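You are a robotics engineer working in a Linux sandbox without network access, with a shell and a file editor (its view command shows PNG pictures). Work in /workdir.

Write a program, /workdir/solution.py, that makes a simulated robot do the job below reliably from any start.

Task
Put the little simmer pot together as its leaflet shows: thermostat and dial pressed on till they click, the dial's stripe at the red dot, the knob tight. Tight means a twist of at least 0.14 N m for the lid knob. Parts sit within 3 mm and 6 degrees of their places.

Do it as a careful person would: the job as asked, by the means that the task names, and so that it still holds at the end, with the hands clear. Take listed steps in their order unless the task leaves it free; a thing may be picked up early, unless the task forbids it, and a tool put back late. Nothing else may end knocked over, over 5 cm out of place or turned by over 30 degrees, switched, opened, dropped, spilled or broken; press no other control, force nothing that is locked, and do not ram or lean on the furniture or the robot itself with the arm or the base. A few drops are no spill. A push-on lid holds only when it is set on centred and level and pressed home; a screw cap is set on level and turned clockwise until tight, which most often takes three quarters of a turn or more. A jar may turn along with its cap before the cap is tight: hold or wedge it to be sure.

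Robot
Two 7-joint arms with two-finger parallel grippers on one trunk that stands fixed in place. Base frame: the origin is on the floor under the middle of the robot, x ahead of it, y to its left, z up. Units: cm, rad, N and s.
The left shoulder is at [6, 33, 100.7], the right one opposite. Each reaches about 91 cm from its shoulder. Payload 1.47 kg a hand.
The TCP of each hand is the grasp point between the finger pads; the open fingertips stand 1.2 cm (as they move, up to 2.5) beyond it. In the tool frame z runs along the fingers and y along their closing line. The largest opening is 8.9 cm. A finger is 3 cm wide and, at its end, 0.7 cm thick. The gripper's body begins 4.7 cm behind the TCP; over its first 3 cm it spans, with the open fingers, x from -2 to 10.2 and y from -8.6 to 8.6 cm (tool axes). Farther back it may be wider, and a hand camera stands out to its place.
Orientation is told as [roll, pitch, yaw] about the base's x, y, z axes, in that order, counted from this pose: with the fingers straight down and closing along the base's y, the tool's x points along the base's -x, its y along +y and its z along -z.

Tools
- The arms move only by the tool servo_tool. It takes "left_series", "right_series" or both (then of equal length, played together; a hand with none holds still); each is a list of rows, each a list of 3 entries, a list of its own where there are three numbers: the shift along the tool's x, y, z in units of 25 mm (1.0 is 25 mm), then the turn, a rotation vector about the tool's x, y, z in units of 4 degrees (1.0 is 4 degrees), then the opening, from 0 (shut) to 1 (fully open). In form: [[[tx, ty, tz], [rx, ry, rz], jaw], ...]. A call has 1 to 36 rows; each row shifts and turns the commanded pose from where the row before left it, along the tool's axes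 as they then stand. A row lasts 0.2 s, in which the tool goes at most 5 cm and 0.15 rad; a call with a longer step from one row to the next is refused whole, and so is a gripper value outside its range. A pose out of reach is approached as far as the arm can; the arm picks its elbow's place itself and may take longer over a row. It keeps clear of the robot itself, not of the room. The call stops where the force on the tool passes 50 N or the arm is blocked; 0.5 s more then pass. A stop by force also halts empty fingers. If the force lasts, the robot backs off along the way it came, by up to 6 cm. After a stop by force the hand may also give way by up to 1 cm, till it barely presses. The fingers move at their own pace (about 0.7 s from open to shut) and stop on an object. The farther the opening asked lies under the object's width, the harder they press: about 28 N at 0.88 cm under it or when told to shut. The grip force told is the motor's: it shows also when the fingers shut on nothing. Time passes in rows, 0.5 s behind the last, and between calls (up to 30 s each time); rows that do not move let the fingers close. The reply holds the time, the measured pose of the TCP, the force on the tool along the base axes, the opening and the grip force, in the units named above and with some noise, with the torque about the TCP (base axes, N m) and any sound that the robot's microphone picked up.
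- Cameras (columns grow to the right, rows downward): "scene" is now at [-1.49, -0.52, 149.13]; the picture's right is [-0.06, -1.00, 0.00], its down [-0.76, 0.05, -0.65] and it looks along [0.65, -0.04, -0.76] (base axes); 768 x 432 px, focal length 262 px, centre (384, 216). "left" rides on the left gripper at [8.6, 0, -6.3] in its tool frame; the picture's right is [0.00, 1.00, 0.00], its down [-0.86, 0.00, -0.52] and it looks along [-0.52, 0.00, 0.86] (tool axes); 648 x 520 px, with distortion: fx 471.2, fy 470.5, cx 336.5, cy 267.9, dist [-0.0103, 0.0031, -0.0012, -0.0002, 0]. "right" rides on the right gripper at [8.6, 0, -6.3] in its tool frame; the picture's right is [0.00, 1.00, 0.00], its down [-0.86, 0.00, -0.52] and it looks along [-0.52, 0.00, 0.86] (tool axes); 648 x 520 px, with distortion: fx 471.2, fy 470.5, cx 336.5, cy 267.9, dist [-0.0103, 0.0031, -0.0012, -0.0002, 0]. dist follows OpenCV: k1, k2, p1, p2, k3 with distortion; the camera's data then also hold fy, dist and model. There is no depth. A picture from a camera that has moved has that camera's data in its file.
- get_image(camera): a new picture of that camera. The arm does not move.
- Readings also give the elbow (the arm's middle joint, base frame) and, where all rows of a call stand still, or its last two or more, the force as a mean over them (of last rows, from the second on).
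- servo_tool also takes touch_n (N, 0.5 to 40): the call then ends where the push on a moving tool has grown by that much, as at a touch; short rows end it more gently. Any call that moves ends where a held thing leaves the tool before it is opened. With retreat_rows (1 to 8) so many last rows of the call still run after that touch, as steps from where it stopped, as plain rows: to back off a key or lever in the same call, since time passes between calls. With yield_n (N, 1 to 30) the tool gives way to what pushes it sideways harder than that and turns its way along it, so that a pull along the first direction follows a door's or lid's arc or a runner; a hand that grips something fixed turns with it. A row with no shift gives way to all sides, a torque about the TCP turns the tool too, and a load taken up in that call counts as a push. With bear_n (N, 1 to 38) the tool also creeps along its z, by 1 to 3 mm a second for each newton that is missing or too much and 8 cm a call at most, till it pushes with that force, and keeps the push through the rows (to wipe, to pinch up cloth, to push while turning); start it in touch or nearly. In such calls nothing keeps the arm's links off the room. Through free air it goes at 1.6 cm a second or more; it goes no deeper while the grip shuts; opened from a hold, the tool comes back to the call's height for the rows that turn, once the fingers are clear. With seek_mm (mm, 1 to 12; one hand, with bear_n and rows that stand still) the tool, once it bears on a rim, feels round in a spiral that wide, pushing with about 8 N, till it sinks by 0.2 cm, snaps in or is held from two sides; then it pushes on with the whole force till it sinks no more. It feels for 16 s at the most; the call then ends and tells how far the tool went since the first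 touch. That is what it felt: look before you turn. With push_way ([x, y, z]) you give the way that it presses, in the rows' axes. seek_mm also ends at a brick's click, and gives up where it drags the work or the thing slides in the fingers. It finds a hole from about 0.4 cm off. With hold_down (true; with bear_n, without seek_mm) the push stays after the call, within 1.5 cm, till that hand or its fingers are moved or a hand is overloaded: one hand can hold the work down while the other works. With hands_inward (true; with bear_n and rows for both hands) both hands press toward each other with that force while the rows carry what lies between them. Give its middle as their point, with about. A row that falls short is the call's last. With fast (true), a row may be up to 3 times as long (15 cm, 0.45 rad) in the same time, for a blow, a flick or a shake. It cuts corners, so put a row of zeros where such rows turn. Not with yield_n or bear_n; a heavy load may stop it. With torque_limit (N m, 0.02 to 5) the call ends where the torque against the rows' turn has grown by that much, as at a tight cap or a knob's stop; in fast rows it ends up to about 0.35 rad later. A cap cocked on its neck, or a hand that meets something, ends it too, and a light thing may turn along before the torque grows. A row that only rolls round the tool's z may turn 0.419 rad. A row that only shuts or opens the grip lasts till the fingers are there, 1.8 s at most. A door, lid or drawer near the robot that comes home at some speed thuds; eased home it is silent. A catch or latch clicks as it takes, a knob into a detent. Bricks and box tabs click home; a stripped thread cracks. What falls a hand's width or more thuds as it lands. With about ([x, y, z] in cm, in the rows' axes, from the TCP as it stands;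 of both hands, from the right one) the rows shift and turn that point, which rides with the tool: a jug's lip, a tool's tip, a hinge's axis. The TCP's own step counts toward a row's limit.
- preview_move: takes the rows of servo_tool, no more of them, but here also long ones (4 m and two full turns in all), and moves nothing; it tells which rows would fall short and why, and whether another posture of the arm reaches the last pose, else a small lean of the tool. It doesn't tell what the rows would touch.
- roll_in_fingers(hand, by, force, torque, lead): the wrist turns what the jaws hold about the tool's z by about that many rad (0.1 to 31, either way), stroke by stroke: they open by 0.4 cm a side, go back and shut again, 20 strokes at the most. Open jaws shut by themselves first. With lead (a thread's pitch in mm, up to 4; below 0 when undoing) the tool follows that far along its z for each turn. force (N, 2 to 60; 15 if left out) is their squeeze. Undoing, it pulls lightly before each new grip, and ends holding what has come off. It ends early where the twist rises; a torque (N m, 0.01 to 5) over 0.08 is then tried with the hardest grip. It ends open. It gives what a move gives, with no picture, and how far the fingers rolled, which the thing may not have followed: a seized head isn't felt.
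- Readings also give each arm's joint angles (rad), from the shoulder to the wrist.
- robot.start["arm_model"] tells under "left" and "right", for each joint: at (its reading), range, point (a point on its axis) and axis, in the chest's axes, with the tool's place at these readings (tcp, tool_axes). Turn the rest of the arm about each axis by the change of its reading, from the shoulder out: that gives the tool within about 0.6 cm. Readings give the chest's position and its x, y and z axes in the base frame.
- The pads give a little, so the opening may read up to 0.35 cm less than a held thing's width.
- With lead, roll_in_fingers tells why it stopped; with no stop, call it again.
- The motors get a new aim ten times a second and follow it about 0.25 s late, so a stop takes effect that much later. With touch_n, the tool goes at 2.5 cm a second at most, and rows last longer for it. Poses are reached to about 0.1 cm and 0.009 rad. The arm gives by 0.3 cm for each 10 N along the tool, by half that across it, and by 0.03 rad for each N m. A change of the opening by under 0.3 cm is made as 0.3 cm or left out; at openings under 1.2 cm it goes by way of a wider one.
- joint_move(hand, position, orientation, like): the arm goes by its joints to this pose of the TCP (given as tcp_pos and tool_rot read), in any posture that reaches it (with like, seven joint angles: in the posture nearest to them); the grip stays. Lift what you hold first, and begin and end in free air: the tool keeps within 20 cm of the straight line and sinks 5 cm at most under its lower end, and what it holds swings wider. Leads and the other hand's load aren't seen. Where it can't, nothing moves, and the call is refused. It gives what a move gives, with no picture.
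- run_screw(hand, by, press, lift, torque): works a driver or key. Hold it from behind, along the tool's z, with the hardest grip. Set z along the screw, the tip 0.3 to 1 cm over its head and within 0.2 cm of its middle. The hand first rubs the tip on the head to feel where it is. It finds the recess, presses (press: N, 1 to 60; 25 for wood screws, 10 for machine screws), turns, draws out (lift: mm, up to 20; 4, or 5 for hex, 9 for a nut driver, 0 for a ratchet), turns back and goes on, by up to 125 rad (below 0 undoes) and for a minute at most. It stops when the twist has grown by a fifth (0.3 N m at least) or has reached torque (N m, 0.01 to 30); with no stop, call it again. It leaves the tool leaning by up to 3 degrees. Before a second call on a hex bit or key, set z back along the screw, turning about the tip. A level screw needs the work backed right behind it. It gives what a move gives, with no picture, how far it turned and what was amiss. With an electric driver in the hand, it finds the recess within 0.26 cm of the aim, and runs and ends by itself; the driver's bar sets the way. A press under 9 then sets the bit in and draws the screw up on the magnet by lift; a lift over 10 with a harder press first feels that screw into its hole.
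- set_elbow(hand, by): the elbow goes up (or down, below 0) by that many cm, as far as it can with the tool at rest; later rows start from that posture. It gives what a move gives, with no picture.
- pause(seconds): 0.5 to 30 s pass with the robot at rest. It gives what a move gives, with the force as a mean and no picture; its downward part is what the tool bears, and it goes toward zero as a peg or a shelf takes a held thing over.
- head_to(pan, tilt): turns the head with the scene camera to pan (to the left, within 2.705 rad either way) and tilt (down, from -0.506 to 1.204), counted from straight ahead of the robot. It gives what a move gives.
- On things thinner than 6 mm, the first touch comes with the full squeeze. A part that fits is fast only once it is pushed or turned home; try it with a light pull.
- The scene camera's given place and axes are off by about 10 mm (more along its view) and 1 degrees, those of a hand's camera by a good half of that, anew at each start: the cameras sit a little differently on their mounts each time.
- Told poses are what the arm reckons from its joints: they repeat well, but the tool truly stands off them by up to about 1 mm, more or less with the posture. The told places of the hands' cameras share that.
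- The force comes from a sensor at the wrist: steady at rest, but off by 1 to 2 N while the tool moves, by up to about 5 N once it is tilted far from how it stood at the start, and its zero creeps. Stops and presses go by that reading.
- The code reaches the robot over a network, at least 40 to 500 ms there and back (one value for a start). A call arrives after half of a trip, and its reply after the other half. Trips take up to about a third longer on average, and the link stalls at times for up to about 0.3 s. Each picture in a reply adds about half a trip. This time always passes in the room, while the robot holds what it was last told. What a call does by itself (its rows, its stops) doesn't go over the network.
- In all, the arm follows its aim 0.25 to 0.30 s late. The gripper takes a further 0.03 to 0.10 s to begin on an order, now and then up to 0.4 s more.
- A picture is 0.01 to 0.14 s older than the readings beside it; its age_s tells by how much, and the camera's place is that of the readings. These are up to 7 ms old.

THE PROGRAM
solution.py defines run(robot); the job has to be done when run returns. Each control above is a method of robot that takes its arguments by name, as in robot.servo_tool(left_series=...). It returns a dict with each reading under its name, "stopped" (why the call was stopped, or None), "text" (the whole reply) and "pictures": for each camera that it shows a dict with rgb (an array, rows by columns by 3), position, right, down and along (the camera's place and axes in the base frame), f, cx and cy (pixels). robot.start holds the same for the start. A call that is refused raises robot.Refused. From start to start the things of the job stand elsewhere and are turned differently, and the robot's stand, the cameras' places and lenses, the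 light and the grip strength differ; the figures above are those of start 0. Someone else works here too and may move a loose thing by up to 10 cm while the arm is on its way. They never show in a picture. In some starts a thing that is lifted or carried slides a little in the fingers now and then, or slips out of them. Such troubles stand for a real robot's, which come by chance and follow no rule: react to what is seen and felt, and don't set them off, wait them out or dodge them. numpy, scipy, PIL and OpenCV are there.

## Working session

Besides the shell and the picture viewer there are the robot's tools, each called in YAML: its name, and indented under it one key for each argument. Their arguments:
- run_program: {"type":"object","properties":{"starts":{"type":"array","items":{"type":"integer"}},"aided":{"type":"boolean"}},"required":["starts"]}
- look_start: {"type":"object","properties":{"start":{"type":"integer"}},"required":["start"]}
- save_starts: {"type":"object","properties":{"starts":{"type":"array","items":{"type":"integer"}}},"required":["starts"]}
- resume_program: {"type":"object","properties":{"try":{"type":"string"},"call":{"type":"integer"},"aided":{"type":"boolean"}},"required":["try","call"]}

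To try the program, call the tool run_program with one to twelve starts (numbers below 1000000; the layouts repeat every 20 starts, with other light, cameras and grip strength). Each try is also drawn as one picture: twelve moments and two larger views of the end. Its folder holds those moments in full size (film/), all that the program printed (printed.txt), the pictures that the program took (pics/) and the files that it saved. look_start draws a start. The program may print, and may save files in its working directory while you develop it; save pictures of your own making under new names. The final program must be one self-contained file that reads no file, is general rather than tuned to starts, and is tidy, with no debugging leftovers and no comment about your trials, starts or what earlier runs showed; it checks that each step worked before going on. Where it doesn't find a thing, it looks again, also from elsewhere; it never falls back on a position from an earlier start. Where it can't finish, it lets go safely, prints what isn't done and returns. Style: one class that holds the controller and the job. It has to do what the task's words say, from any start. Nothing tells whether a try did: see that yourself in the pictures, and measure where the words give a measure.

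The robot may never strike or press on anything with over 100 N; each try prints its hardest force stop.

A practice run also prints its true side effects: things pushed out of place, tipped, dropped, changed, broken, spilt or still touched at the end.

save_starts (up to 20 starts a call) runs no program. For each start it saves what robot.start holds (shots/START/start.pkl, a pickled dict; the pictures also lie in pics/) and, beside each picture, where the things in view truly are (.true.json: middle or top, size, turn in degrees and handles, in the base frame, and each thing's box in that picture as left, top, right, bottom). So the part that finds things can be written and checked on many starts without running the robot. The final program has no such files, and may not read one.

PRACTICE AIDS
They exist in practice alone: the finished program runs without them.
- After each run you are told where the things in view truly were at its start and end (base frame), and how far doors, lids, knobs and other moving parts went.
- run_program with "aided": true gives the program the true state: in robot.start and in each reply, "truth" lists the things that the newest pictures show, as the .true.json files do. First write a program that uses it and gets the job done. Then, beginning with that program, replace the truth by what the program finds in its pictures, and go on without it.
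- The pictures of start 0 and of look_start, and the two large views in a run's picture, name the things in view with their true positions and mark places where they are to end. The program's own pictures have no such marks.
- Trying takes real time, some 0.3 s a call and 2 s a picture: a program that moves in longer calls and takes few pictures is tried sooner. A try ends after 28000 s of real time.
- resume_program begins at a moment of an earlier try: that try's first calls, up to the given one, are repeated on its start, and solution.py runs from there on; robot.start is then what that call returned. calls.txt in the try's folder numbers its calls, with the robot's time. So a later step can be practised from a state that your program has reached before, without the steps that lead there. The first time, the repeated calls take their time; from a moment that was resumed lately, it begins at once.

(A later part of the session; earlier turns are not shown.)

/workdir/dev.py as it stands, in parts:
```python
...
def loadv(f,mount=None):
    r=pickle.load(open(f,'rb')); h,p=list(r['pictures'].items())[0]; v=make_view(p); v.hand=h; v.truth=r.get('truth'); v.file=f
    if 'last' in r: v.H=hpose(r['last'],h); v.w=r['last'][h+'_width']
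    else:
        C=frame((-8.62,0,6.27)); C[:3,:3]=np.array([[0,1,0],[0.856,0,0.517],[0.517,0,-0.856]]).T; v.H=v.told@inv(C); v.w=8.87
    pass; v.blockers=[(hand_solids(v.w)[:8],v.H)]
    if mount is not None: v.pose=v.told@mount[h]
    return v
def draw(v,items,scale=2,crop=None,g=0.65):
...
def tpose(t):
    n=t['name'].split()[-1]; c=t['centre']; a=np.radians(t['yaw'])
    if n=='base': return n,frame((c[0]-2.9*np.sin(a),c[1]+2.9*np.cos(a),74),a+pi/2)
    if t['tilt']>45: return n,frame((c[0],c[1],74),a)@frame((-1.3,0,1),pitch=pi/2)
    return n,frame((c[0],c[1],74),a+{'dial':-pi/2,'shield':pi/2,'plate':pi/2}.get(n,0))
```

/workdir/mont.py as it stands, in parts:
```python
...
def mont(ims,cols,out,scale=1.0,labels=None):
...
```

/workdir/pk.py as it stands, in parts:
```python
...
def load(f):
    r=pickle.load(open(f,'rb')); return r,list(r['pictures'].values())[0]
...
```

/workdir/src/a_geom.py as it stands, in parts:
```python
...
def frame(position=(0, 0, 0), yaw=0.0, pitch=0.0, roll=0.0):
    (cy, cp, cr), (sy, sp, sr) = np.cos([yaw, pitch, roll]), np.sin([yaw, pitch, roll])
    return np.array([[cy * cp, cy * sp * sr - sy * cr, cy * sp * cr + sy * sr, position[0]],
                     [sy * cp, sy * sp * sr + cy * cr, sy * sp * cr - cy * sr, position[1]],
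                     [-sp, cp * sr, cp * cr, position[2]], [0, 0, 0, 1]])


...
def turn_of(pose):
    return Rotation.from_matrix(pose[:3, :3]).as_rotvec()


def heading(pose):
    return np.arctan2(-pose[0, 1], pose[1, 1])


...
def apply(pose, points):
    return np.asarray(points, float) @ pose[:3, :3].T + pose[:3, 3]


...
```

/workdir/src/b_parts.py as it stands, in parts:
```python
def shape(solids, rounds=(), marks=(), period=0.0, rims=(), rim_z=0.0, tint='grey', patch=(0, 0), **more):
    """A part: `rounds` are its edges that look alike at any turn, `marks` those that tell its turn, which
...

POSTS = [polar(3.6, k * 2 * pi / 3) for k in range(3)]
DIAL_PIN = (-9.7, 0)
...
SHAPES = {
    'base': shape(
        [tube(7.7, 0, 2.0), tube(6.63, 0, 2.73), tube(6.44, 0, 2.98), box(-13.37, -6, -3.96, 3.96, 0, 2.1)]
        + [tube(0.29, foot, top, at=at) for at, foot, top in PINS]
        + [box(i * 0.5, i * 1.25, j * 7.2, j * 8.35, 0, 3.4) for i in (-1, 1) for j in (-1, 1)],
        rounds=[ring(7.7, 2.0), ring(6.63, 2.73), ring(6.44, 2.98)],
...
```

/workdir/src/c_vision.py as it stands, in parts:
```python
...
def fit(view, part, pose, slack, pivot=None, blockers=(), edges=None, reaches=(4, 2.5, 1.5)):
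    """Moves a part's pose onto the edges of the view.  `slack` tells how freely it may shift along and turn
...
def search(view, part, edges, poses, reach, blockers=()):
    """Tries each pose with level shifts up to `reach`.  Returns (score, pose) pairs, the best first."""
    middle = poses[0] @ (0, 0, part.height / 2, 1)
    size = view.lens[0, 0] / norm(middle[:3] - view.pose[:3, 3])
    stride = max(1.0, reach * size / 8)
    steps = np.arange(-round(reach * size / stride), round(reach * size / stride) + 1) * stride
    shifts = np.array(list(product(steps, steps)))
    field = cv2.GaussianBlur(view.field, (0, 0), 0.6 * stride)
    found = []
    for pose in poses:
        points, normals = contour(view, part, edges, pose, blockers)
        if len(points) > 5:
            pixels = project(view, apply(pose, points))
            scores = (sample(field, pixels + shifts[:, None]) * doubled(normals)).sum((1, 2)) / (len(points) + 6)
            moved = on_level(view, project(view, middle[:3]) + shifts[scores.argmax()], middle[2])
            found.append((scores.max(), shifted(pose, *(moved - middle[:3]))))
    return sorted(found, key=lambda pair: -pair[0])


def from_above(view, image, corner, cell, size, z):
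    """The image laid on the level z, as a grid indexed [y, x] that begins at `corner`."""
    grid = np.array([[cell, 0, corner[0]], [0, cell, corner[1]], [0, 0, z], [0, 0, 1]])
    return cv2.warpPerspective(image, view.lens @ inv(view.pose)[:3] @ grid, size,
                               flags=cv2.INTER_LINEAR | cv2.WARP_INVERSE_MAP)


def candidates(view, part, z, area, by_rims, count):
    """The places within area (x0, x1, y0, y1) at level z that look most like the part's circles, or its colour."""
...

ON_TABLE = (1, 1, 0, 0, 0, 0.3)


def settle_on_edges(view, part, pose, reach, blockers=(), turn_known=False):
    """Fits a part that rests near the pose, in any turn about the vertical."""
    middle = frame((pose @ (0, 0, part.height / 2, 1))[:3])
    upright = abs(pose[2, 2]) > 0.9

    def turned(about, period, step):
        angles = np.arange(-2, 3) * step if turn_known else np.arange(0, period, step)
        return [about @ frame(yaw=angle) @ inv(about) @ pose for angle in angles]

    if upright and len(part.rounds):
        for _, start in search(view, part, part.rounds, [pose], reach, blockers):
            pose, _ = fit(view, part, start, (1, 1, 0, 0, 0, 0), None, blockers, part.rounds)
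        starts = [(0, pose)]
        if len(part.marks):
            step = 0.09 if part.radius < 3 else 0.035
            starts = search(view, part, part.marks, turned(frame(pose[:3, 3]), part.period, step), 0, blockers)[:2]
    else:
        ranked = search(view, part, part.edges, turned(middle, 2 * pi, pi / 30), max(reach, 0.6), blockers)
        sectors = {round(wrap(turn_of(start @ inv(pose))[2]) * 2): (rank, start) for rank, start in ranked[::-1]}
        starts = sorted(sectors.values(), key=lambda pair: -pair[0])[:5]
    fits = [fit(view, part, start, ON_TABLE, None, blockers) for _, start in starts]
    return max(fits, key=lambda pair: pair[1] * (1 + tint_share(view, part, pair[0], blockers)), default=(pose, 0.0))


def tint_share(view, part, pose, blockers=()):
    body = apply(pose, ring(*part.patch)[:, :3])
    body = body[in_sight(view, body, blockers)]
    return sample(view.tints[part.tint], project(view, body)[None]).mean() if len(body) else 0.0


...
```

```bash
cd /workdir; ls shots/0 shots/0/pics; cat shots/0/pics/*scene*.true.json | head -60; python3 -c "
import pickle,numpy as np
s=pickle.load(open('shots/0/start.pkl','rb'))
print([k for k in s]); print(s['arm_model']['right']); print(s['text'][:1500])
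"; ls runs/009_start20 runs/007_start18; cat mont.py
```

```text
shots/0:
pics
start.pkl

shots/0/pics:
000_left.json
000_left.png
000_left.true.json
000_right.json
000_right.png
000_right.true.json
000_scene.json
000_scene.png
000_scene.true.json
{"time_s": 0.0, "things": [{"name": "simmer pot base", "centre": [59.6, 0.2, 76.8], "size": [16.8, 21.1, 5.6], "yaw": -93.0, "tilt": 0, "foot_top_z": [74.0, 79.6], "box": [348, 198, 394, 245]}, {"name": "gold heat shield", "centre": [88.2, 38.2, 74.7], "size": [12.2, 12.0, 1.5], "yaw": -159.0, "tilt": 0, "foot_top_z": [74.0, 75.5], "box": [266, 163, 296, 184]}, {"name": "ceramic spacer", "centre": [45.1, 3.3, 74.9], "size": [1.6, 1.6, 1.8], "yaw": 152.0, "tilt": 0, "foot_top_z": [74.0, 75.8], "box": [360, 251, 365, 258]}, {"name": "ceramic spacer", "centre": [43.8, 8.4, 74.9], "size": [1.6, 1.6, 1.8], "yaw": 92.0, "tilt": 0, "foot_top_z": [74.0, 75.8], "box": [344, 255, 350, 262]}, {"name": "ceramic spacer", "centre": [46.6, 25.5, 74.9], "size": [1.6, 1.6, 1.8], "yaw": -47.0, "tilt": 0, "foot_top_z": [74.0, 75.8], "box": [292, 250, 298, 257]}, {"name": "grey heating plate", "centre": [57.1, 37.3, 75.0], "size": [11.2, 11.0, 2.1], "yaw": 11.0, "tilt": 0, "foot_top_z": [74.0, 76.1], "box": [248, 216, 283, 245]}, {"name": "white pot shell", "centre": [68.1, 19.8, 79.1], "size": [17.1, 14.0, 10.3], "yaw": -11.0, "tilt": 0, "foot_top_z": [74.0, 84.3], "box": [294, 174, 338, 223]}, {"name": "black side handle", "centre": [56.1, -17.4, 75.0], "size": [3.7, 4.2, 2.0], "yaw": 48.0, "tilt": 0, "foot_top_z": [74.0, 76.0], "box": [414, 219, 428, 233]}, {"name": "black side handle", "centre": [54.8, -29.9, 75.0], "size": [3.7, 4.2, 2.0], "yaw": 34.0, "tilt": 0, "foot_top_z": [74.0, 76.0], "box": [449, 221, 464, 234]}, {"name": "little crock",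 "centre": [69.0, -18.6, 78.0], "size": [14.8, 14.8, 8.0], "yaw": -94.0, "tilt": 0, "foot_top_z": [74.0, 82.0], "box": [402, 176, 441, 209]}, {"name": "little glass lid", "centre": [69.0, -39.8, 76.4], "size": [12.8, 12.8, 4.8], "yaw": 32.0, "tilt": 0, "foot_top_z": [74.0, 78.8], "box": [457, 187, 489, 211]}, {"name": "blue thermostat", "centre": [53.7, 16.9, 75.0], "size": [2.0, 2.0, 2.6], "yaw": -5.0, "tilt": 90, "foot_top_z": [74.0, 76.0], "box": [320, 231, 327, 240]}, {"name": "lid knob", "centre": [48.7, -14.2, 75.3], "size": [3.2, 3.2, 2.7], "yaw": 21.0, "tilt": 0, "foot_top_z": [74.0, 76.7], "box": [410, 237, 420, 248]}, {"name": "orange dial", "centre": [44.6, -19.5, 74.9], "size": [2.8, 2.8, 1.8], "yaw": -8.0, "tilt": 0, "foot_top_z": [74.0, 75.8], "box": [427, 249, 437, 258]}]}['stopped', 'text', 't', 'left_tcp_pos', 'left_tool_rot', 'left_force', 'left_ft_torque', 'left_width', 'left_finger_force', 'left_joint angles', 'left_elbow', 'right_tcp_pos', 'right_tool_rot', 'right_force', 'right_ft_torque', 'right_width', 'right_finger_force', 'right_joint angles', 'right_elbow', 'chest position', 'chest axes', 'head pan, tilt', 'pictures', 'arm_model']
{'at': [0.7737, -0.37071, -0.159, 2.06996, -0.05794, 1.4385, -2.50769], 'range': [[-3.05433, 3.05433], [-2.02458, 2.05949], [-3.05433, 3.05433], [-0.05236, 3.15905], [-3.05433, 3.05433], [-1.65806, 3.10669], [-3.05433, 3.05433]], 'point': [[6.0, -33.0, 0.0], [6.0, -33.0, 0.0], [-1.59, -40.42, 27.31], [2.44, -37.63, 29.19], [30.9, -17.31, 32.33], [30.9, -17.31, 32.33], [37.03, -12.81, 22.63]], 'axis': [[0.0, 0.0, 1.0], [-0.6988, 0.7153, 0.0], [-0.2591, -0.2531, 0.9321], [-0.5845, 0.8094, 0.0573], [0.7992, 0.5864, -0.1321], [-0.5916, 0.8062, -0.0001], [0.0, -0.0001, -1.0]], 'slides': [False, False, False, False, False,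 False, False], 'tcp': [37.03, -12.81, 7.65], 'tool_axes': [[-1.0, 0.0008, 0.0], [0.0008, 1.0, -0.0001], [0.0, -0.0001, -1.0]]}
t: 0.0
left_tcp_pos: [59.59, 24.3, 99.1]
left_tool_rot: [0.0, 0.0, 0.0]
left_force: [0.0, 0.0, 0.0]
left_ft_torque: [0.0, 0.0, 0.0]
left_width: 8.87
left_finger_force: 0.1
left_joint angles: [-0.145, 0.243, 0.346, 1.682, -0.086, 1.229, -2.922]
left_elbow: [18.01, 32.98, 127.88]
right_tcp_pos: [37.02, -12.83, 108.34]
right_tool_rot: [0.0, 0.0, -0.002]
right_force: [0.0, 0.0, 0.0]
right_ft_torque: [0.0, 0.0, 0.0]
right_width: 8.87
right_finger_force: 0.2
right_joint angles: [0.773, -0.37, -0.159, 2.07, -0.058, 1.438, -2.508]
right_elbow: [2.4, -37.58, 129.9]
chest position: [0.01, 0.03, 100.71]
chest axes: [[1.0, -0.0002, 0.0], [0.0002, 1.0, 0.0], [0.0, 0.0, 1.0]]
head pan, tilt: [-0.059, 0.864]
runs/007_start18:
calls.txt
film
film.png
im001_right_survey.pkl
im002_right_survey.pkl
im003_right_cal.pkl
im004_right_cal.pkl
im005_right_cal.pkl
im006_right_cal.pkl
im007_left_survey.pkl
im008_left_survey.pkl
im009_left_cal.pkl
im010_left_cal.pkl
im011_left_cal.pkl
im012_left_cal.pkl
im013_scene_.pkl
im014_left_hand.pkl
im015_left_hand.pkl
im016_left_hand.pkl
im017_left_hand.pkl
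pics
printed.txt
solution.py

runs/009_start20:
calls.txt
film
film.png
im001_right_survey.pkl
im002_right_survey.pkl
im003_right_cal.pkl
im004_right_cal.pkl
im005_right_cal.pkl
im006_right_cal.pkl
im007_right_handle.pkl
im008_right_crock.pkl
im009_right_lid.pkl
im010_right_knob.pkl
im011_right_dial.pkl
im012_left_survey.pkl
im013_left_survey.pkl
im014_left_cal.pkl
im015_left_cal.pkl
im016_left_cal.pkl
im017_left_cal.pkl
im018_left_spacer.pkl
im019_left_plate.pkl
im020_left_shell.pkl
im021_left_thermostat.pkl
im022_left_shield.pkl
pics
printed.txt
solution.py
import sys,cv2,numpy as np
def mont(ims,cols,out,scale=1.0,labels=None):
    ims=[cv2.imread(i) if isinstance(i,str) else i for i in ims]
    ims=[cv2.resize(i,None,fx=scale,fy=scale,interpolation=cv2.INTER_AREA if scale<1 else cv2.INTER_CUBIC) for i in ims]
    h=max(i.shape[0] for i in ims); w=max(i.shape[1] for i in ims)
    rows=(len(ims)+cols-1)//cols
    M=np.zeros((rows*h,cols*w,3),np.uint8)
    for k,i in enumerate(ims):
        if i.ndim==2: i=cv2.cvtColor(i,cv2.COLOR_GRAY2BGR)
        r,c=divmod(k,cols); M[r*h:r*h+i.shape[0],c*w:c*w+i.shape[1]]=i
        if labels is not None: cv2.putText(M,str(labels[k]),(c*w+4,r*h+16),0,0.5,(0,255,255),1)
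    cv2.imwrite(out,M)
if __name__=='__main__':
    import os
    mont(sys.argv[4:],int(sys.argv[2]),sys.argv[1],float(sys.argv[3]),[os.path.basename(a)[:-4] for a in sys.argv[4:]])
```

View /workdir/start0/pics/000_scene.png

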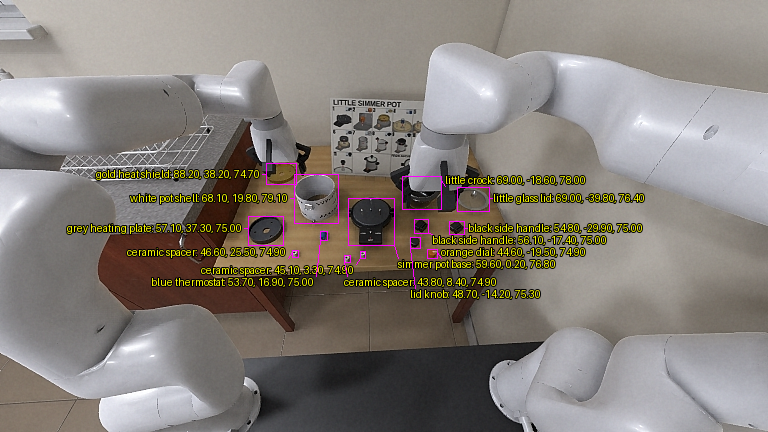

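```bash
cd /workdir; cat > t6.py <<'E'
from dev import *
ims=[]
for f in sorted(glob.glob('runs/009*/im001*.pkl')+glob.glob('runs/007*/im001*survey.pkl')):
    v=loadv(f); T=[tpose(t) for t in v.truth if t['name'].split()[-1]=='base']; P=T[0][1]; part=SHAPES['base']
    out=[]
    for xy in candidates(v,part,76,(15,100,-65,60),True,3):
        c=[]
        for dz in(-0.8,0,0.8):
            Q,s=settle_on_edges(v,part,frame((*xy,74+dz)),0.5); c.append(fit(v,part,Q,(1,1,1,.02,.02,.3)))
        out.append(max(c,key=lambda a:a[1]))
        print(f[5:18],xy,[(round(s,2),round(heading(Q),2)) for Q,s in c],P[:2,3],round(heading(P),2))
    ims.append(draw(v,[('base',max(out,key=lambda a:a[1])[0])],1))
mont(ims[:6],3,'v/a.png',0.9)
E
python3 t6.py
```

```text
007_start18/i [51.34  0.14] [(np.float64(0.45), np.float64(0.2)), (np.float64(0.73), np.float64(0.08)), (np.float64(0.73), np.float64(0.08))] [50.69  1.25] 0.09
007_start18/i [51.34  1.94] [(np.float64(0.55), np.float64(0.12)), (np.float64(0.73), np.float64(0.08)), (np.float64(0.73), np.float64(0.08))] [50.69  1.25] 0.09
007_start18/i [47.94 21.94] [(np.float64(0.25), np.float64(-1.49)), (np.float64(0.22), np.float64(0.16)), (np.float64(0.24), np.float64(0.18))] [50.69  1.25] 0.09
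009_start20/i [63.34 -1.46] [(np.float64(0.66), np.float64(-0.03)), (np.float64(0.26), np.float64(-1.75)), (np.float64(0.29), np.float64(-0.05))] [62.5   0.05] -0.05
009_start20/i [31.94 -0.46] [(np.float64(0.27), np.float64(1.53)), (np.float64(0.28), np.float64(1.54)), (np.float64(0.28), np.float64(1.54))] [62.5   0.05] -0.05
009_start20/i [67.54 19.54] [(np.float64(0.27), np.float64(-1.29)), (np.float64(0.22), np.float64(0.79)), (np.float64(0.27), np.float64(-1.14))] [62.5   0.05] -0.05
009_start28/i [59.54 -4.66] [(np.float64(0.74), np.float64(0.05)), (np.float64(0.74), np.float64(0.05)), (np.float64(0.24), np.float64(-1.73))] [58.1  -3.25] 0.05
009_start28/i [62.34 16.14] [(np.float64(0.18), np.float64(1.43)), (np.float64(0.21), np.float64(1.43)), (np.float64(0.14), np.float64(1.72))] [58.1  -3.25] 0.05
009_start28/i [60.14 15.74] [(np.float64(0.2), np.float64(1.58)), (np.float64(0.21), np.float64(-2.58)), (np.float64(0.2), np.float64(1.56))] [58.1  -3.25] 0.05
009_start31/i [65.14  5.14] [(np.float64(0.19), np.float64(1.29)), (np.float64(0.13), np.float64(-0.21)), (np.float64(0.15), np.float64(-0.2))] [ 59.  -12.7] -0.0
009_start31/i [ 59.14 -12.06] [(np.float64(0.74), np.float64(-0.0)), (np.float64(0.74), np.float64(-0.0)), (np.float64(0.74), np.float64(-0.0))] [ 59.  -12.7] -0.0
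009_start31/i [62.34  5.54] [(np.float64(0.19), np.float64(0.66)), (np.float64(0.2), np.float64(0.61)), (np.float64(0.2), np.float64(0.53))] [ 59.  -12.7] -0.0
009_start33/i [70.74  0.34] [(np.float64(0.36), np.float64(0.08)), (np.float64(0.7), np.float64(0.09)), (np.float64(0.28), np.float64(0.03))] [69.49  1.25] 0.09
009_start33/i [70.34  2.14] [(np.float64(0.32), np.float64(0.13)), (np.float64(0.27), np.float64(0.13)), (np.float64(0.29), np.float64(0.17))] [69.49  1.25] 0.09
009_start33/i [ 66.54 -24.86] [(np.float64(0.41), np.float64(1.17)), (np.float64(0.28), np.float64(2.96)), (np.float64(0.27), np.float64(-2.94))] [69.49  1.25] 0.09
009_start35/i [65.94 -0.26] [(np.float64(0.26), np.float64(-0.15)), (np.float64(0.27), np.float64(-1.92)), (np.float64(0.35), np.float64(-0.06))] [66.1   0.65] -0.05
009_start35/i [69.34 21.54] [(np.float64(0.23), np.float64(-0.45)), (np.float64(0.24), np.float64(3.08)), (np.float64(0.25), np.float64(3.03))] [66.1   0.65] -0.05
009_start35/i [30.94  0.34] [(np.float64(0.24), np.float64(-0.92)), (np.float64(0.23), np.float64(-0.64)), (np.float64(0.27), np.float64(1.54))] [66.1   0.65] -0.05
009_start36/i [46.94 -0.26] [(np.float64(0.38), np.float64(0.02)), (np.float64(0.45), np.float64(0.03)), (np.float64(0.38), np.float64(-0.04))] [45.8  0.6] 0.03
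009_start36/i [ 46.14 -21.46] [(np.float64(0.3), np.float64(-0.18)), (np.float64(0.31), np.float64(2.04)), (np.float64(0.34), np.float64(2.11))] [45.8  0.6] 0.03
009_start36/i [ 47.74 -21.66] [(np.float64(0.37), np.float64(2.25)), (np.float64(0.31), np.float64(0.32)), (np.float64(0.3), np.float64(2.72))] [45.8  0.6] 0.03
```

```bash
cd /workdir; python3 - <<'E'
s=open('src/c_vision.py').read()
a=s.index("ON_TABLE = "); b=s.index("def tint_share")
s=s[:a]+'''ON_TABLE = (1, 1, 0, 0, 0, 0.3)


def settle_on_edges(view, part, pose, reach, blockers=(), turn_known=False, slack=ON_TABLE):
    """Fits a part that rests near the pose, in any turn about the vertical."""
    def best_turns(edges, about, period, step, shift, count):
        angles = np.arange(-2, 3) * step if turn_known else np.arange(0, period, step)
        turned = [about @ frame(yaw=angle) @ inv(about) @ pose for angle in angles]
        sectors = {}
        for _, start in search(view, part, edges, turned, shift, blockers):
            sectors.setdefault(round(turn_of(start @ inv(pose))[2] * 2), start)
        return list(sectors.values())[:count]

    if abs(pose[2, 2]) > 0.9 and len(part.rounds):
        for _, start in search(view, part, part.rounds, [pose], reach, blockers):
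            pose, _ = fit(view, part, start, (1, 1, 0, 0, 0, 0), None, blockers, part.rounds)
        starts = [pose]
        if len(part.marks):
            step = 0.09 if part.radius < 3 else 0.045
            starts = [start for shift in (0, 0.12 * part.radius)
                      for start in best_turns(part.marks, frame(pose[:3, 3]), part.period, step, shift, 2)]
    else:
        starts = best_turns(part.edges, frame(middle_of(part, pose)), 2 * pi, pi / 30, max(reach, 0.6), 5)
    fits = [fit(view, part, start, slack, None, blockers) for start in starts]
    return max(fits, key=lambda pair: pair[1] * (1 + tint_share(view, part, pair[0], blockers)), default=(pose, 0.0))


'''+s[b:]
s=s.replace("    middle = poses[0] @ (0, 0, part.height / 2, 1)\n","    middle = middle_of(part, poses[0])\n").replace("middle[:3]","middle")
open('src/c_vision.py','w').write(s)
s=open('src/b_parts.py').read()
s=s.replace("POSTS = [","def middle_of(part, pose):\n    return apply(pose, (0, 0, part.height / 2))\n\n\nPOSTS = [",1)
open('src/b_parts.py','w').write(s)
E
cat > t6.py <<'E'
from dev import *
ims=[]
for f in sorted(glob.glob('runs/009*/im001*.pkl')+glob.glob('runs/007*/im001*survey.pkl')+glob.glob('runs/009*/*left_survey.pkl')[:0]):
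    v=loadv(f); T=[tpose(t) for t in v.truth if t['name'].split()[-1]=='base']; P=T[0][1]; part=SHAPES['base']
    out=[]; t0=time.time()
    for xy in candidates(v,part,76,(35,90,-30,30),True,3):
        c=[]
        for dz in(0,):
            c.append(settle_on_edges(v,part,frame((*xy,74+dz)),0.5,slack=(1,1,1,.02,.02,.3)))
        out.append(max(c,key=lambda a:a[1]))
        print(f[5:18],xy,np.array([(s,heading(Q)) for Q,s in c]).ravel(),P[:2,3],round(heading(P),2),round(time.time()-t0,1))
    ims.append(draw(v,[('base',max(out,key=lambda a:a[1])[0])],1))
mont(ims[:6],3,'v/a.png',0.9)
E
python3 t6.py
```

```text
007_start18/i [51.34  0.14] [0.73 0.08] [50.69  1.25] 0.09 0.4
007_start18/i [51.34  1.94] [0.73 0.08] [50.69  1.25] 0.09 0.8
007_start18/i [47.94 21.94] [0.28 3.09] [50.69  1.25] 0.09 1.0
009_start20/i [63.34 -1.46] [ 0.73 -0.05] [62.5   0.05] -0.05 0.4
009_start20/i [67.54 19.54] [ 0.26 -0.68] [62.5   0.05] -0.05 0.7
009_start20/i [71.54 22.54] [0.22 2.85] [62.5   0.05] -0.05 1.0
009_start28/i [59.54 -4.66] [0.74 0.05] [58.1  -3.25] 0.05 0.4
009_start28/i [62.34 16.14] [0.22 1.62] [58.1  -3.25] 0.05 0.7
009_start28/i [60.14 15.74] [0.18 2.31] [58.1  -3.25] 0.05 1.0
009_start31/i [65.14  5.14] [0.22 1.58] [ 59.  -12.7] -0.0 0.4
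009_start31/i [ 59.14 -12.06] [ 0.74 -0.  ] [ 59.  -12.7] -0.0 0.7
009_start31/i [62.34  5.54] [ 0.17 -0.26] [ 59.  -12.7] -0.0 1.0
009_start33/i [70.74  0.34] [0.7  0.09] [69.49  1.25] 0.09 0.4
009_start33/i [70.34  2.14] [0.7  0.09] [69.49  1.25] 0.09 0.7
009_start33/i [ 66.54 -24.86] [0.29 2.42] [69.49  1.25] 0.09 0.9
009_start35/i [65.94 -0.26] [ 0.74 -0.06] [66.1   0.65] -0.05 0.4
009_start35/i [69.34 21.54] [ 0.26 -1.45] [66.1   0.65] -0.05 0.6
009_start35/i [65.94 19.34] [ 0.29 -2.72] [66.1   0.65] -0.05 0.9
009_start36/i [46.94 -0.26] [0.71 0.03] [45.8  0.6] 0.03 0.4
009_start36/i [ 46.14 -21.46] [0.31 2.04] [45.8  0.6] 0.03 0.7
009_start36/i [ 47.74 -21.66] [0.31 0.32] [45.8  0.6] 0.03 1.0
```

```bash
cd /workdir; cat > t7.py <<'E'
from dev import *
ims=[]
for d in sorted(glob.glob('runs/009*')):
    V=[loadv(f) for f in sorted(glob.glob(d+'/*survey.pkl')+glob.glob(d+'/*cal.pkl'))]
    corner,cell,size=(15,-70),0.5,(190,270)
    wood=np.zeros(size[::-1]); seen=wood.copy(); best=np.zeros((*size[::-1],3))
    for v in V:
        m=np.ones(v.rgb.shape[:2],'f4')
        front=(apply(inv(v.pose),np.dstack([*np.meshgrid(corner[0]+cell*np.arange(size[0]),corner[1]+cell*np.arange(size[1])),np.full(size[::-1],74)]))[...,2]>1)
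        w=from_above(v,cv2.blur(v.tints['wood'],(3,3)),corner,cell,size,74)*front; s=from_above(v,m,corner,cell,size,74)*front
        wood+=w; seen+=s
    im=np.dstack([(seen>0.5)*80,255*np.minimum(wood,1),255*wood/np.maximum(seen,1)]).astype('u1')
    ims.append(np.ascontiguousarray(im.transpose(1,0,2)[::-1,::-1]))
mont(ims,3,'v/a.png',2)
E
python3 t7.py
```

```text
(no output)
```

View /workdir/v/a.png

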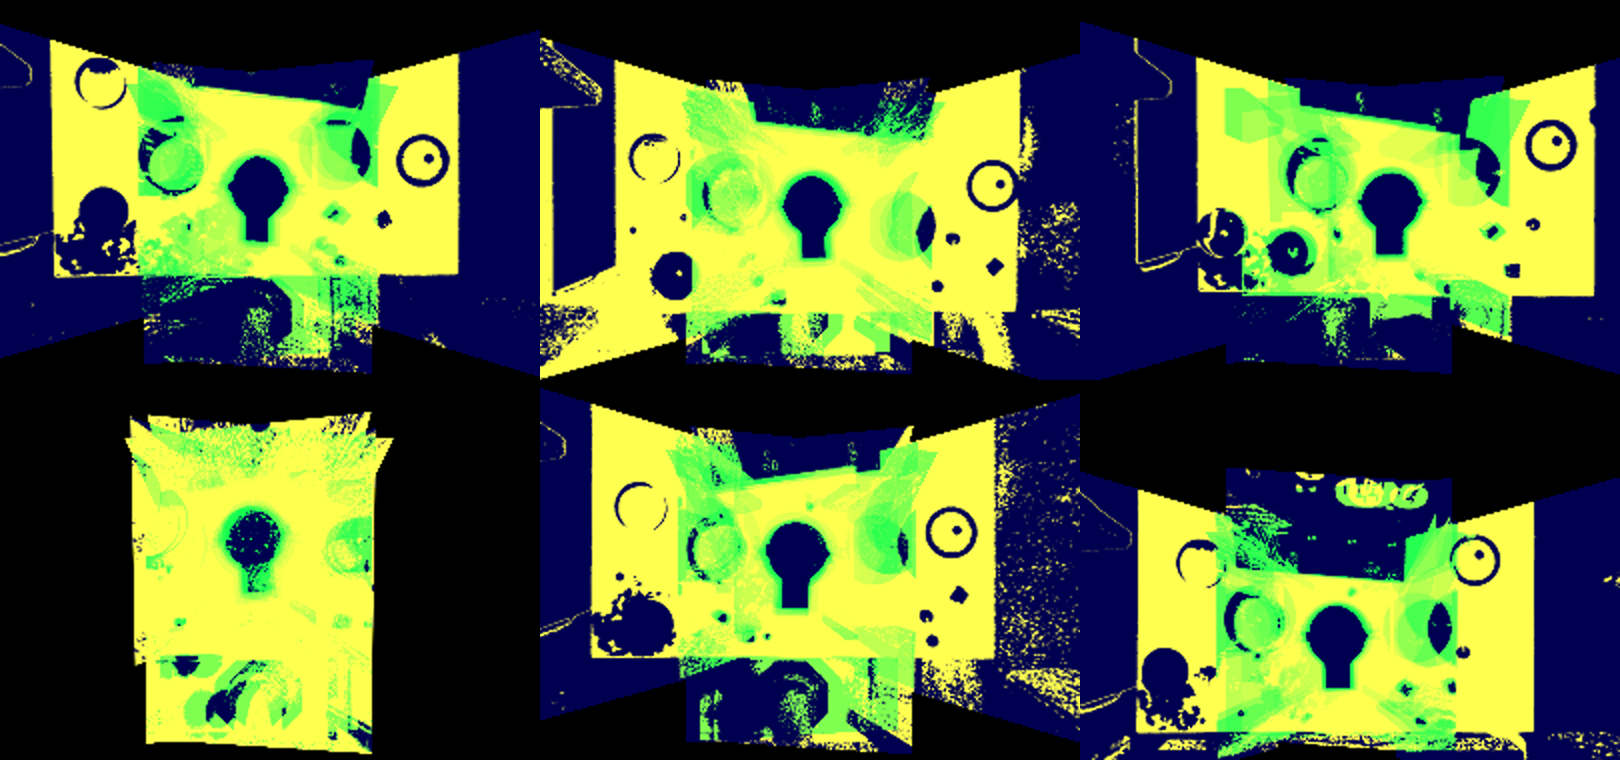

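```bash
cd /workdir; cat > t8.py <<'E'
from dev import *
ims=[]
for d in sorted(glob.glob('runs/009*')):
  for f in sorted(glob.glob(d+'/*survey.pkl')+glob.glob(d+'/*cal.pkl'))[::3]:
    v=loadv(f); log=np.log(cv2.GaussianBlur(v.rgb,(0,0),2)+4); r,b=log[...,0]-log[...,1],log[...,2]-log[...,1]
    H,_,_=np.histogram2d(r.ravel(),b.ravel(),[40,50],[[-0.2,0.6],[-0.8,0.2]]); H=cv2.GaussianBlur(H,(0,0),1)/r.size
    i,j=np.nonzero((H==cv2.dilate(H,np.ones((5,5))))&(H>0.001)); o=np.argsort(-H[i,j])
    print(f[14:],[(round(float(-0.19+0.02*i[k]),2),round(float(-0.79+0.02*j[k]),2),int(1000*H[i[k],j[k]])) for k in o])
    if '33' in d or '20' in d: ims.append(np.clip(v.rgb[...,::-1],0,255).astype('u1'))
mont(ims[:8],4,'v/a.png',0.55)
E
python3 t8.py
```

```text
20/im001_right_survey.pkl [(0.23, -0.35, 23), (0.03, 0.03, 16), (0.11, -0.11, 12), (0.19, -0.25, 8)]
20/im004_right_cal.pkl [(0.23, -0.35, 34), (0.01, 0.05, 23), (0.15, -0.17, 13)]
20/im012_left_survey.pkl [(0.19, -0.33, 22), (0.03, -0.03, 16), (0.07, -0.11, 15), (-0.03, 0.07, 12), (0.13, -0.19, 8)]
20/im015_left_cal.pkl [(0.19, -0.35, 41), (-0.03, 0.07, 27), (0.09, -0.11, 13)]
28/im001_right_survey.pkl [(0.21, -0.41, 26), (-0.01, -0.01, 14), (0.05, -0.09, 13), (0.09, -0.17, 8), (0.15, -0.25, 8)]
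28/im004_right_cal.pkl [(0.21, -0.43, 32), (-0.01, -0.01, 25), (0.17, -0.29, 10)]
28/im012_left_survey.pkl [(0.21, -0.41, 25), (0.03, -0.09, 15), (0.09, -0.17, 14), (-0.01, -0.01, 10), (0.17, -0.29, 7)]
28/im015_left_cal.pkl [(0.21, -0.43, 32), (-0.03, -0.01, 19), (0.13, -0.21, 10)]
31/im001_right_survey.pkl [(0.19, -0.35, 21), (0.01, -0.03, 16), (0.05, -0.09, 12)]
31/im004_right_cal.pkl [(0.19, -0.37, 36), (-0.03, 0.05, 26), (0.11, -0.17, 13), (0.05, -0.07, 5)]
31/im013_left_survey.pkl [(0.15, -0.33, 21), (0.03, -0.09, 17), (-0.01, -0.01, 15)]
31/im016_left_cal.pkl [(0.15, -0.33, 40), (-0.05, 0.05, 23), (0.03, -0.07, 9), (0.09, -0.15, 7)]
33/im001_right_survey.pkl [(0.25, -0.49, 21), (0.05, -0.11, 14), (0.13, -0.25, 11)]
33/im004_right_cal.pkl [(0.25, -0.51, 32), (0.03, -0.09, 23), (0.19, -0.33, 10), (0.07, -0.19, 7)]
33/im013_left_survey.pkl [(0.25, -0.47, 21), (0.09, -0.15, 14), (0.15, -0.23, 13), (0.23, -0.37, 10)]
33/im016_left_cal.pkl [(0.27, -0.49, 28), (0.05, -0.07, 21), (0.07, -0.15, 9), (0.17, -0.25, 9)]
35/im001_right_survey.pkl [(0.21, -0.43, 25), (0.01, -0.03, 18), (0.11, -0.19, 10)]
35/im004_right_cal.pkl [(0.21, -0.43, 39), (-0.01, -0.01, 24), (0.15, -0.25, 10)]
35/im013_left_survey.pkl [(0.21, -0.33, 23), (0.05, -0.03, 17), (-0.01, 0.05, 13), (0.17, -0.23, 8)]
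35/im016_left_cal.pkl [(0.21, -0.35, 41), (-0.01, 0.05, 26), (0.09, -0.09, 11)]
36/im001_right_survey.pkl [(0.03, -0.03, 30), (0.21, -0.33, 15), (0.11, -0.13, 8), (0.17, -0.23, 7)]
36/im004_right_cal.pkl [(0.21, -0.35, 29), (0.01, 0.03, 27), (0.13, -0.17, 13)]
36/im013_left_survey.pkl [(0.03, -0.03, 36), (0.21, -0.33, 17), (0.13, -0.17, 6)]
36/im016_left_cal.pkl [(0.23, -0.37, 27), (0.01, 0.03, 22), (0.11, -0.13, 13)]
```

View /workdir/v/a.png

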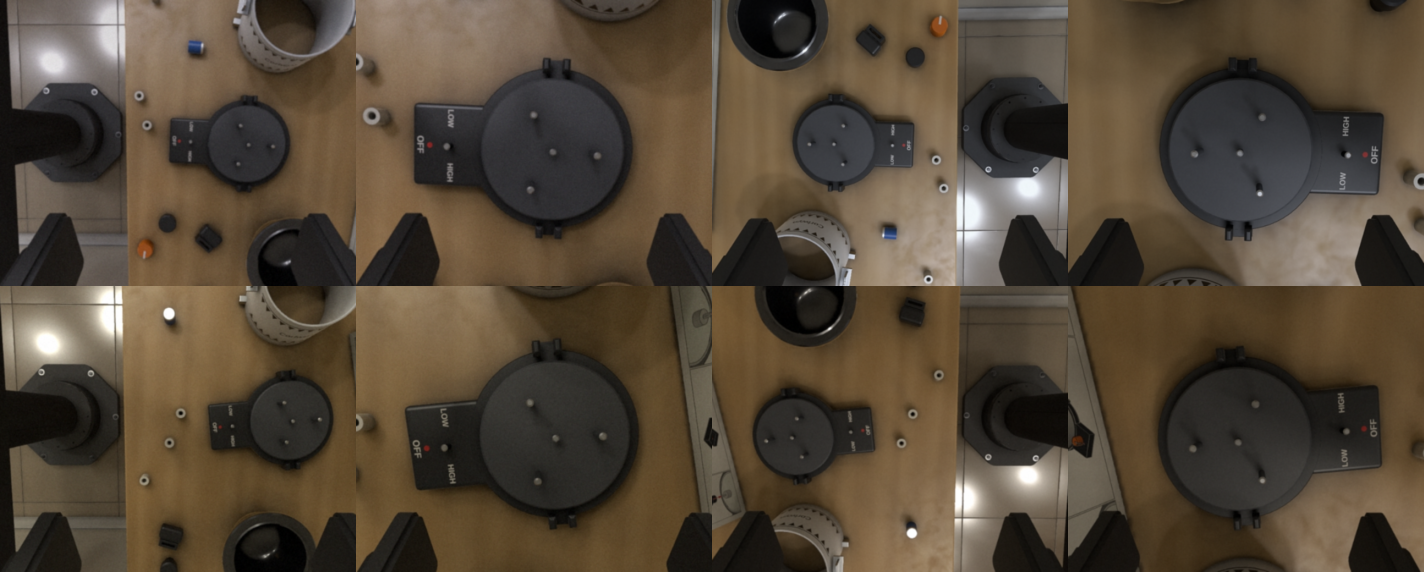

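```bash
cd /workdir; python3 - <<'E'
import pickle,numpy as np,json,glob
np.set_printoptions(precision=2,suppress=True,linewidth=200)
for i in range(20):
    s=pickle.load(open(f'shots/{i}/start.pkl','rb'))
    T={}
    for f in glob.glob(f'shots/{i}/pics/*.true.json'):
        for t in json.load(open(f))['things']: T[t['name'],tuple(t['centre'])]=t
    b=[t for t in T.values() if 'base' in t['name']][0]; a=np.radians(b['yaw']); c=np.array([b['centre'][0]-2.9*np.sin(a),b['centre'][1]+2.9*np.cos(a)])
    print(i,len(T),c,'dL %.0f dR %.0f'%(np.hypot(*(c-(6,33))),np.hypot(*(c-(6,-33)))),s['left_tcp_pos'],s['left_tool_rot'],s['right_tcp_pos'],s['right_tool_rot'],s['left_joint angles'][2],s['right_joint angles'][2])
E
```

```text
0 14 [62.5   0.05] dL 65 dR 65 [59.59, 24.3, 99.1] [0.0, 0.0, 0.0] [37.02, -12.83, 108.34] [0.0, 0.0, -0.002] 0.346 -0.159
1 14 [66.1  1. ] dL 68 dR 69 [42.72, 17.7, 105.25] [-0.002, -0.002, 0.0] [42.56, -18.14, 100.23] [0.0, 0.0, 0.0] -0.091 -0.314
2 15 [55.5  1.7] dL 59 dR 60 [43.3, 16.45, 99.66] [0.002, 0.0, 0.0] [43.95, -14.41, 100.2] [0.0, 0.0, 0.0] -0.632 -0.623
3 15 [46.4 -6. ] dL 56 dR 49 [42.88, 17.41, 103.35] [0.0, 0.0, 0.0] [39.91, -23.32, 104.42] [0.0, 0.0, 0.0] -0.253 -0.483
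4 14 [54.5 -0.3] dL 59 dR 58 [45.14, 28.54, 99.64] [0.0, 0.0, 0.0] [37.72, -10.51, 108.5] [0.0, 0.0, 0.0] -0.841 -0.206
5 15 [45.6  1.2] dL 51 dR 52 [41.95, 19.49, 106.62] [0.0, 0.0, -0.002] [41.49, -20.48, 106.44] [0.0, 0.0, 0.0] -0.747 -0.201
6 14 [63.69  0.15] dL 66 dR 67 [42.41, 18.57, 100.41] [0.0, 0.002, 0.002] [43.19, -16.62, 103.88] [0.0, 0.0, 0.0] -0.675 -0.394
7 14 [51.7  0.2] dL 56 dR 56 [35.64, 16.24, 109.58] [0.0, 0.0, 0.0] [35.75, -16.02, 109.31] [0.0, 0.0, -0.002] -0.442 -0.014
8 14 [58.1  -3.25] dL 63 dR 60 [43.77, 15.04, 102.34] [0.0, 0.0, 0.0] [41.49, -20.53, 108.5] [-0.002, 0.002, -0.002] -0.232 -0.59
9 14 [59.1  1.9] dL 62 dR 64 [43.21, 16.59, 106.7] [0.0, 0.0, 0.0] [39.47, -24.19, 108.95] [0.0, 0.0, -0.001] -0.241 -0.077
10 15 [49.1  -3.15] dL 56 dR 52 [38.54, 7.0, 108.47] [-0.004, 0.002, 0.002] [39.73, -23.7, 105.36] [0.0, 0.0, 0.0] 0.075 -0.44
11 14 [ 59.  -12.7] dL 70 dR 57 [38.72, 5.89, 108.76] [0.0, 0.0, 0.0] [41.6, -33.34, 102.58] [-0.002, 0.0, 0.0] 0.08 0.799
12 14 [59.39  1.1 ] dL 62 dR 63 [41.74, 19.95, 101.64] [0.002, 0.001, -0.002] [43.06, -16.96, 104.31] [0.0, -0.002, 0.002] -0.164 -0.4
13 14 [69.49  1.25] dL 71 dR 72 [42.55, 18.24, 105.77] [0.002, -0.002, 0.001] [42.21, -18.99, 104.68] [-0.001, -0.002, 0.002] -0.826 -0.258
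14 15 [54.39 -8.7 ] dL 64 dR 54 [50.08, 8.2, 107.34] [0.0, 0.0, -0.002] [43.01, -31.61, 101.27] [0.0, 0.001, 0.0] 0.415 0.92
15 14 [66.1   0.65] dL 68 dR 69 [42.66, 17.98, 106.79] [0.0, -0.002, 0.0] [39.99, -23.36, 108.88] [-0.002, 0.0, 0.0] -0.25 -0.061
16 15 [45.8  0.6] dL 51 dR 52 [38.24, 8.43, 105.85] [0.0, 0.0, 0.0] [39.58, -24.05, 105.12] [0.0, 0.0, -0.002] -0.073 -0.066
17 14 [49.79  1.15] dL 54 dR 56 [36.1, 15.19, 109.46] [0.0, 0.0, 0.0] [40.99, -21.56, 109.64] [0.0, -0.002, -0.002] -0.339 -0.159
18 15 [50.69  1.25] dL 55 dR 56 [44.56, 12.53, 99.26] [0.0, 0.0, 0.0] [41.51, -20.54, 108.67] [0.0, 0.0, -0.002] -0.082 -0.197
19 15 [51.1 -4. ] dL 58 dR 54 [43.66, 15.54, 101.8] [0.0, -0.002, 0.0] [44.64, -26.43, 100.39] [0.0, 0.002, 0.002] -0.941 -0.77
```

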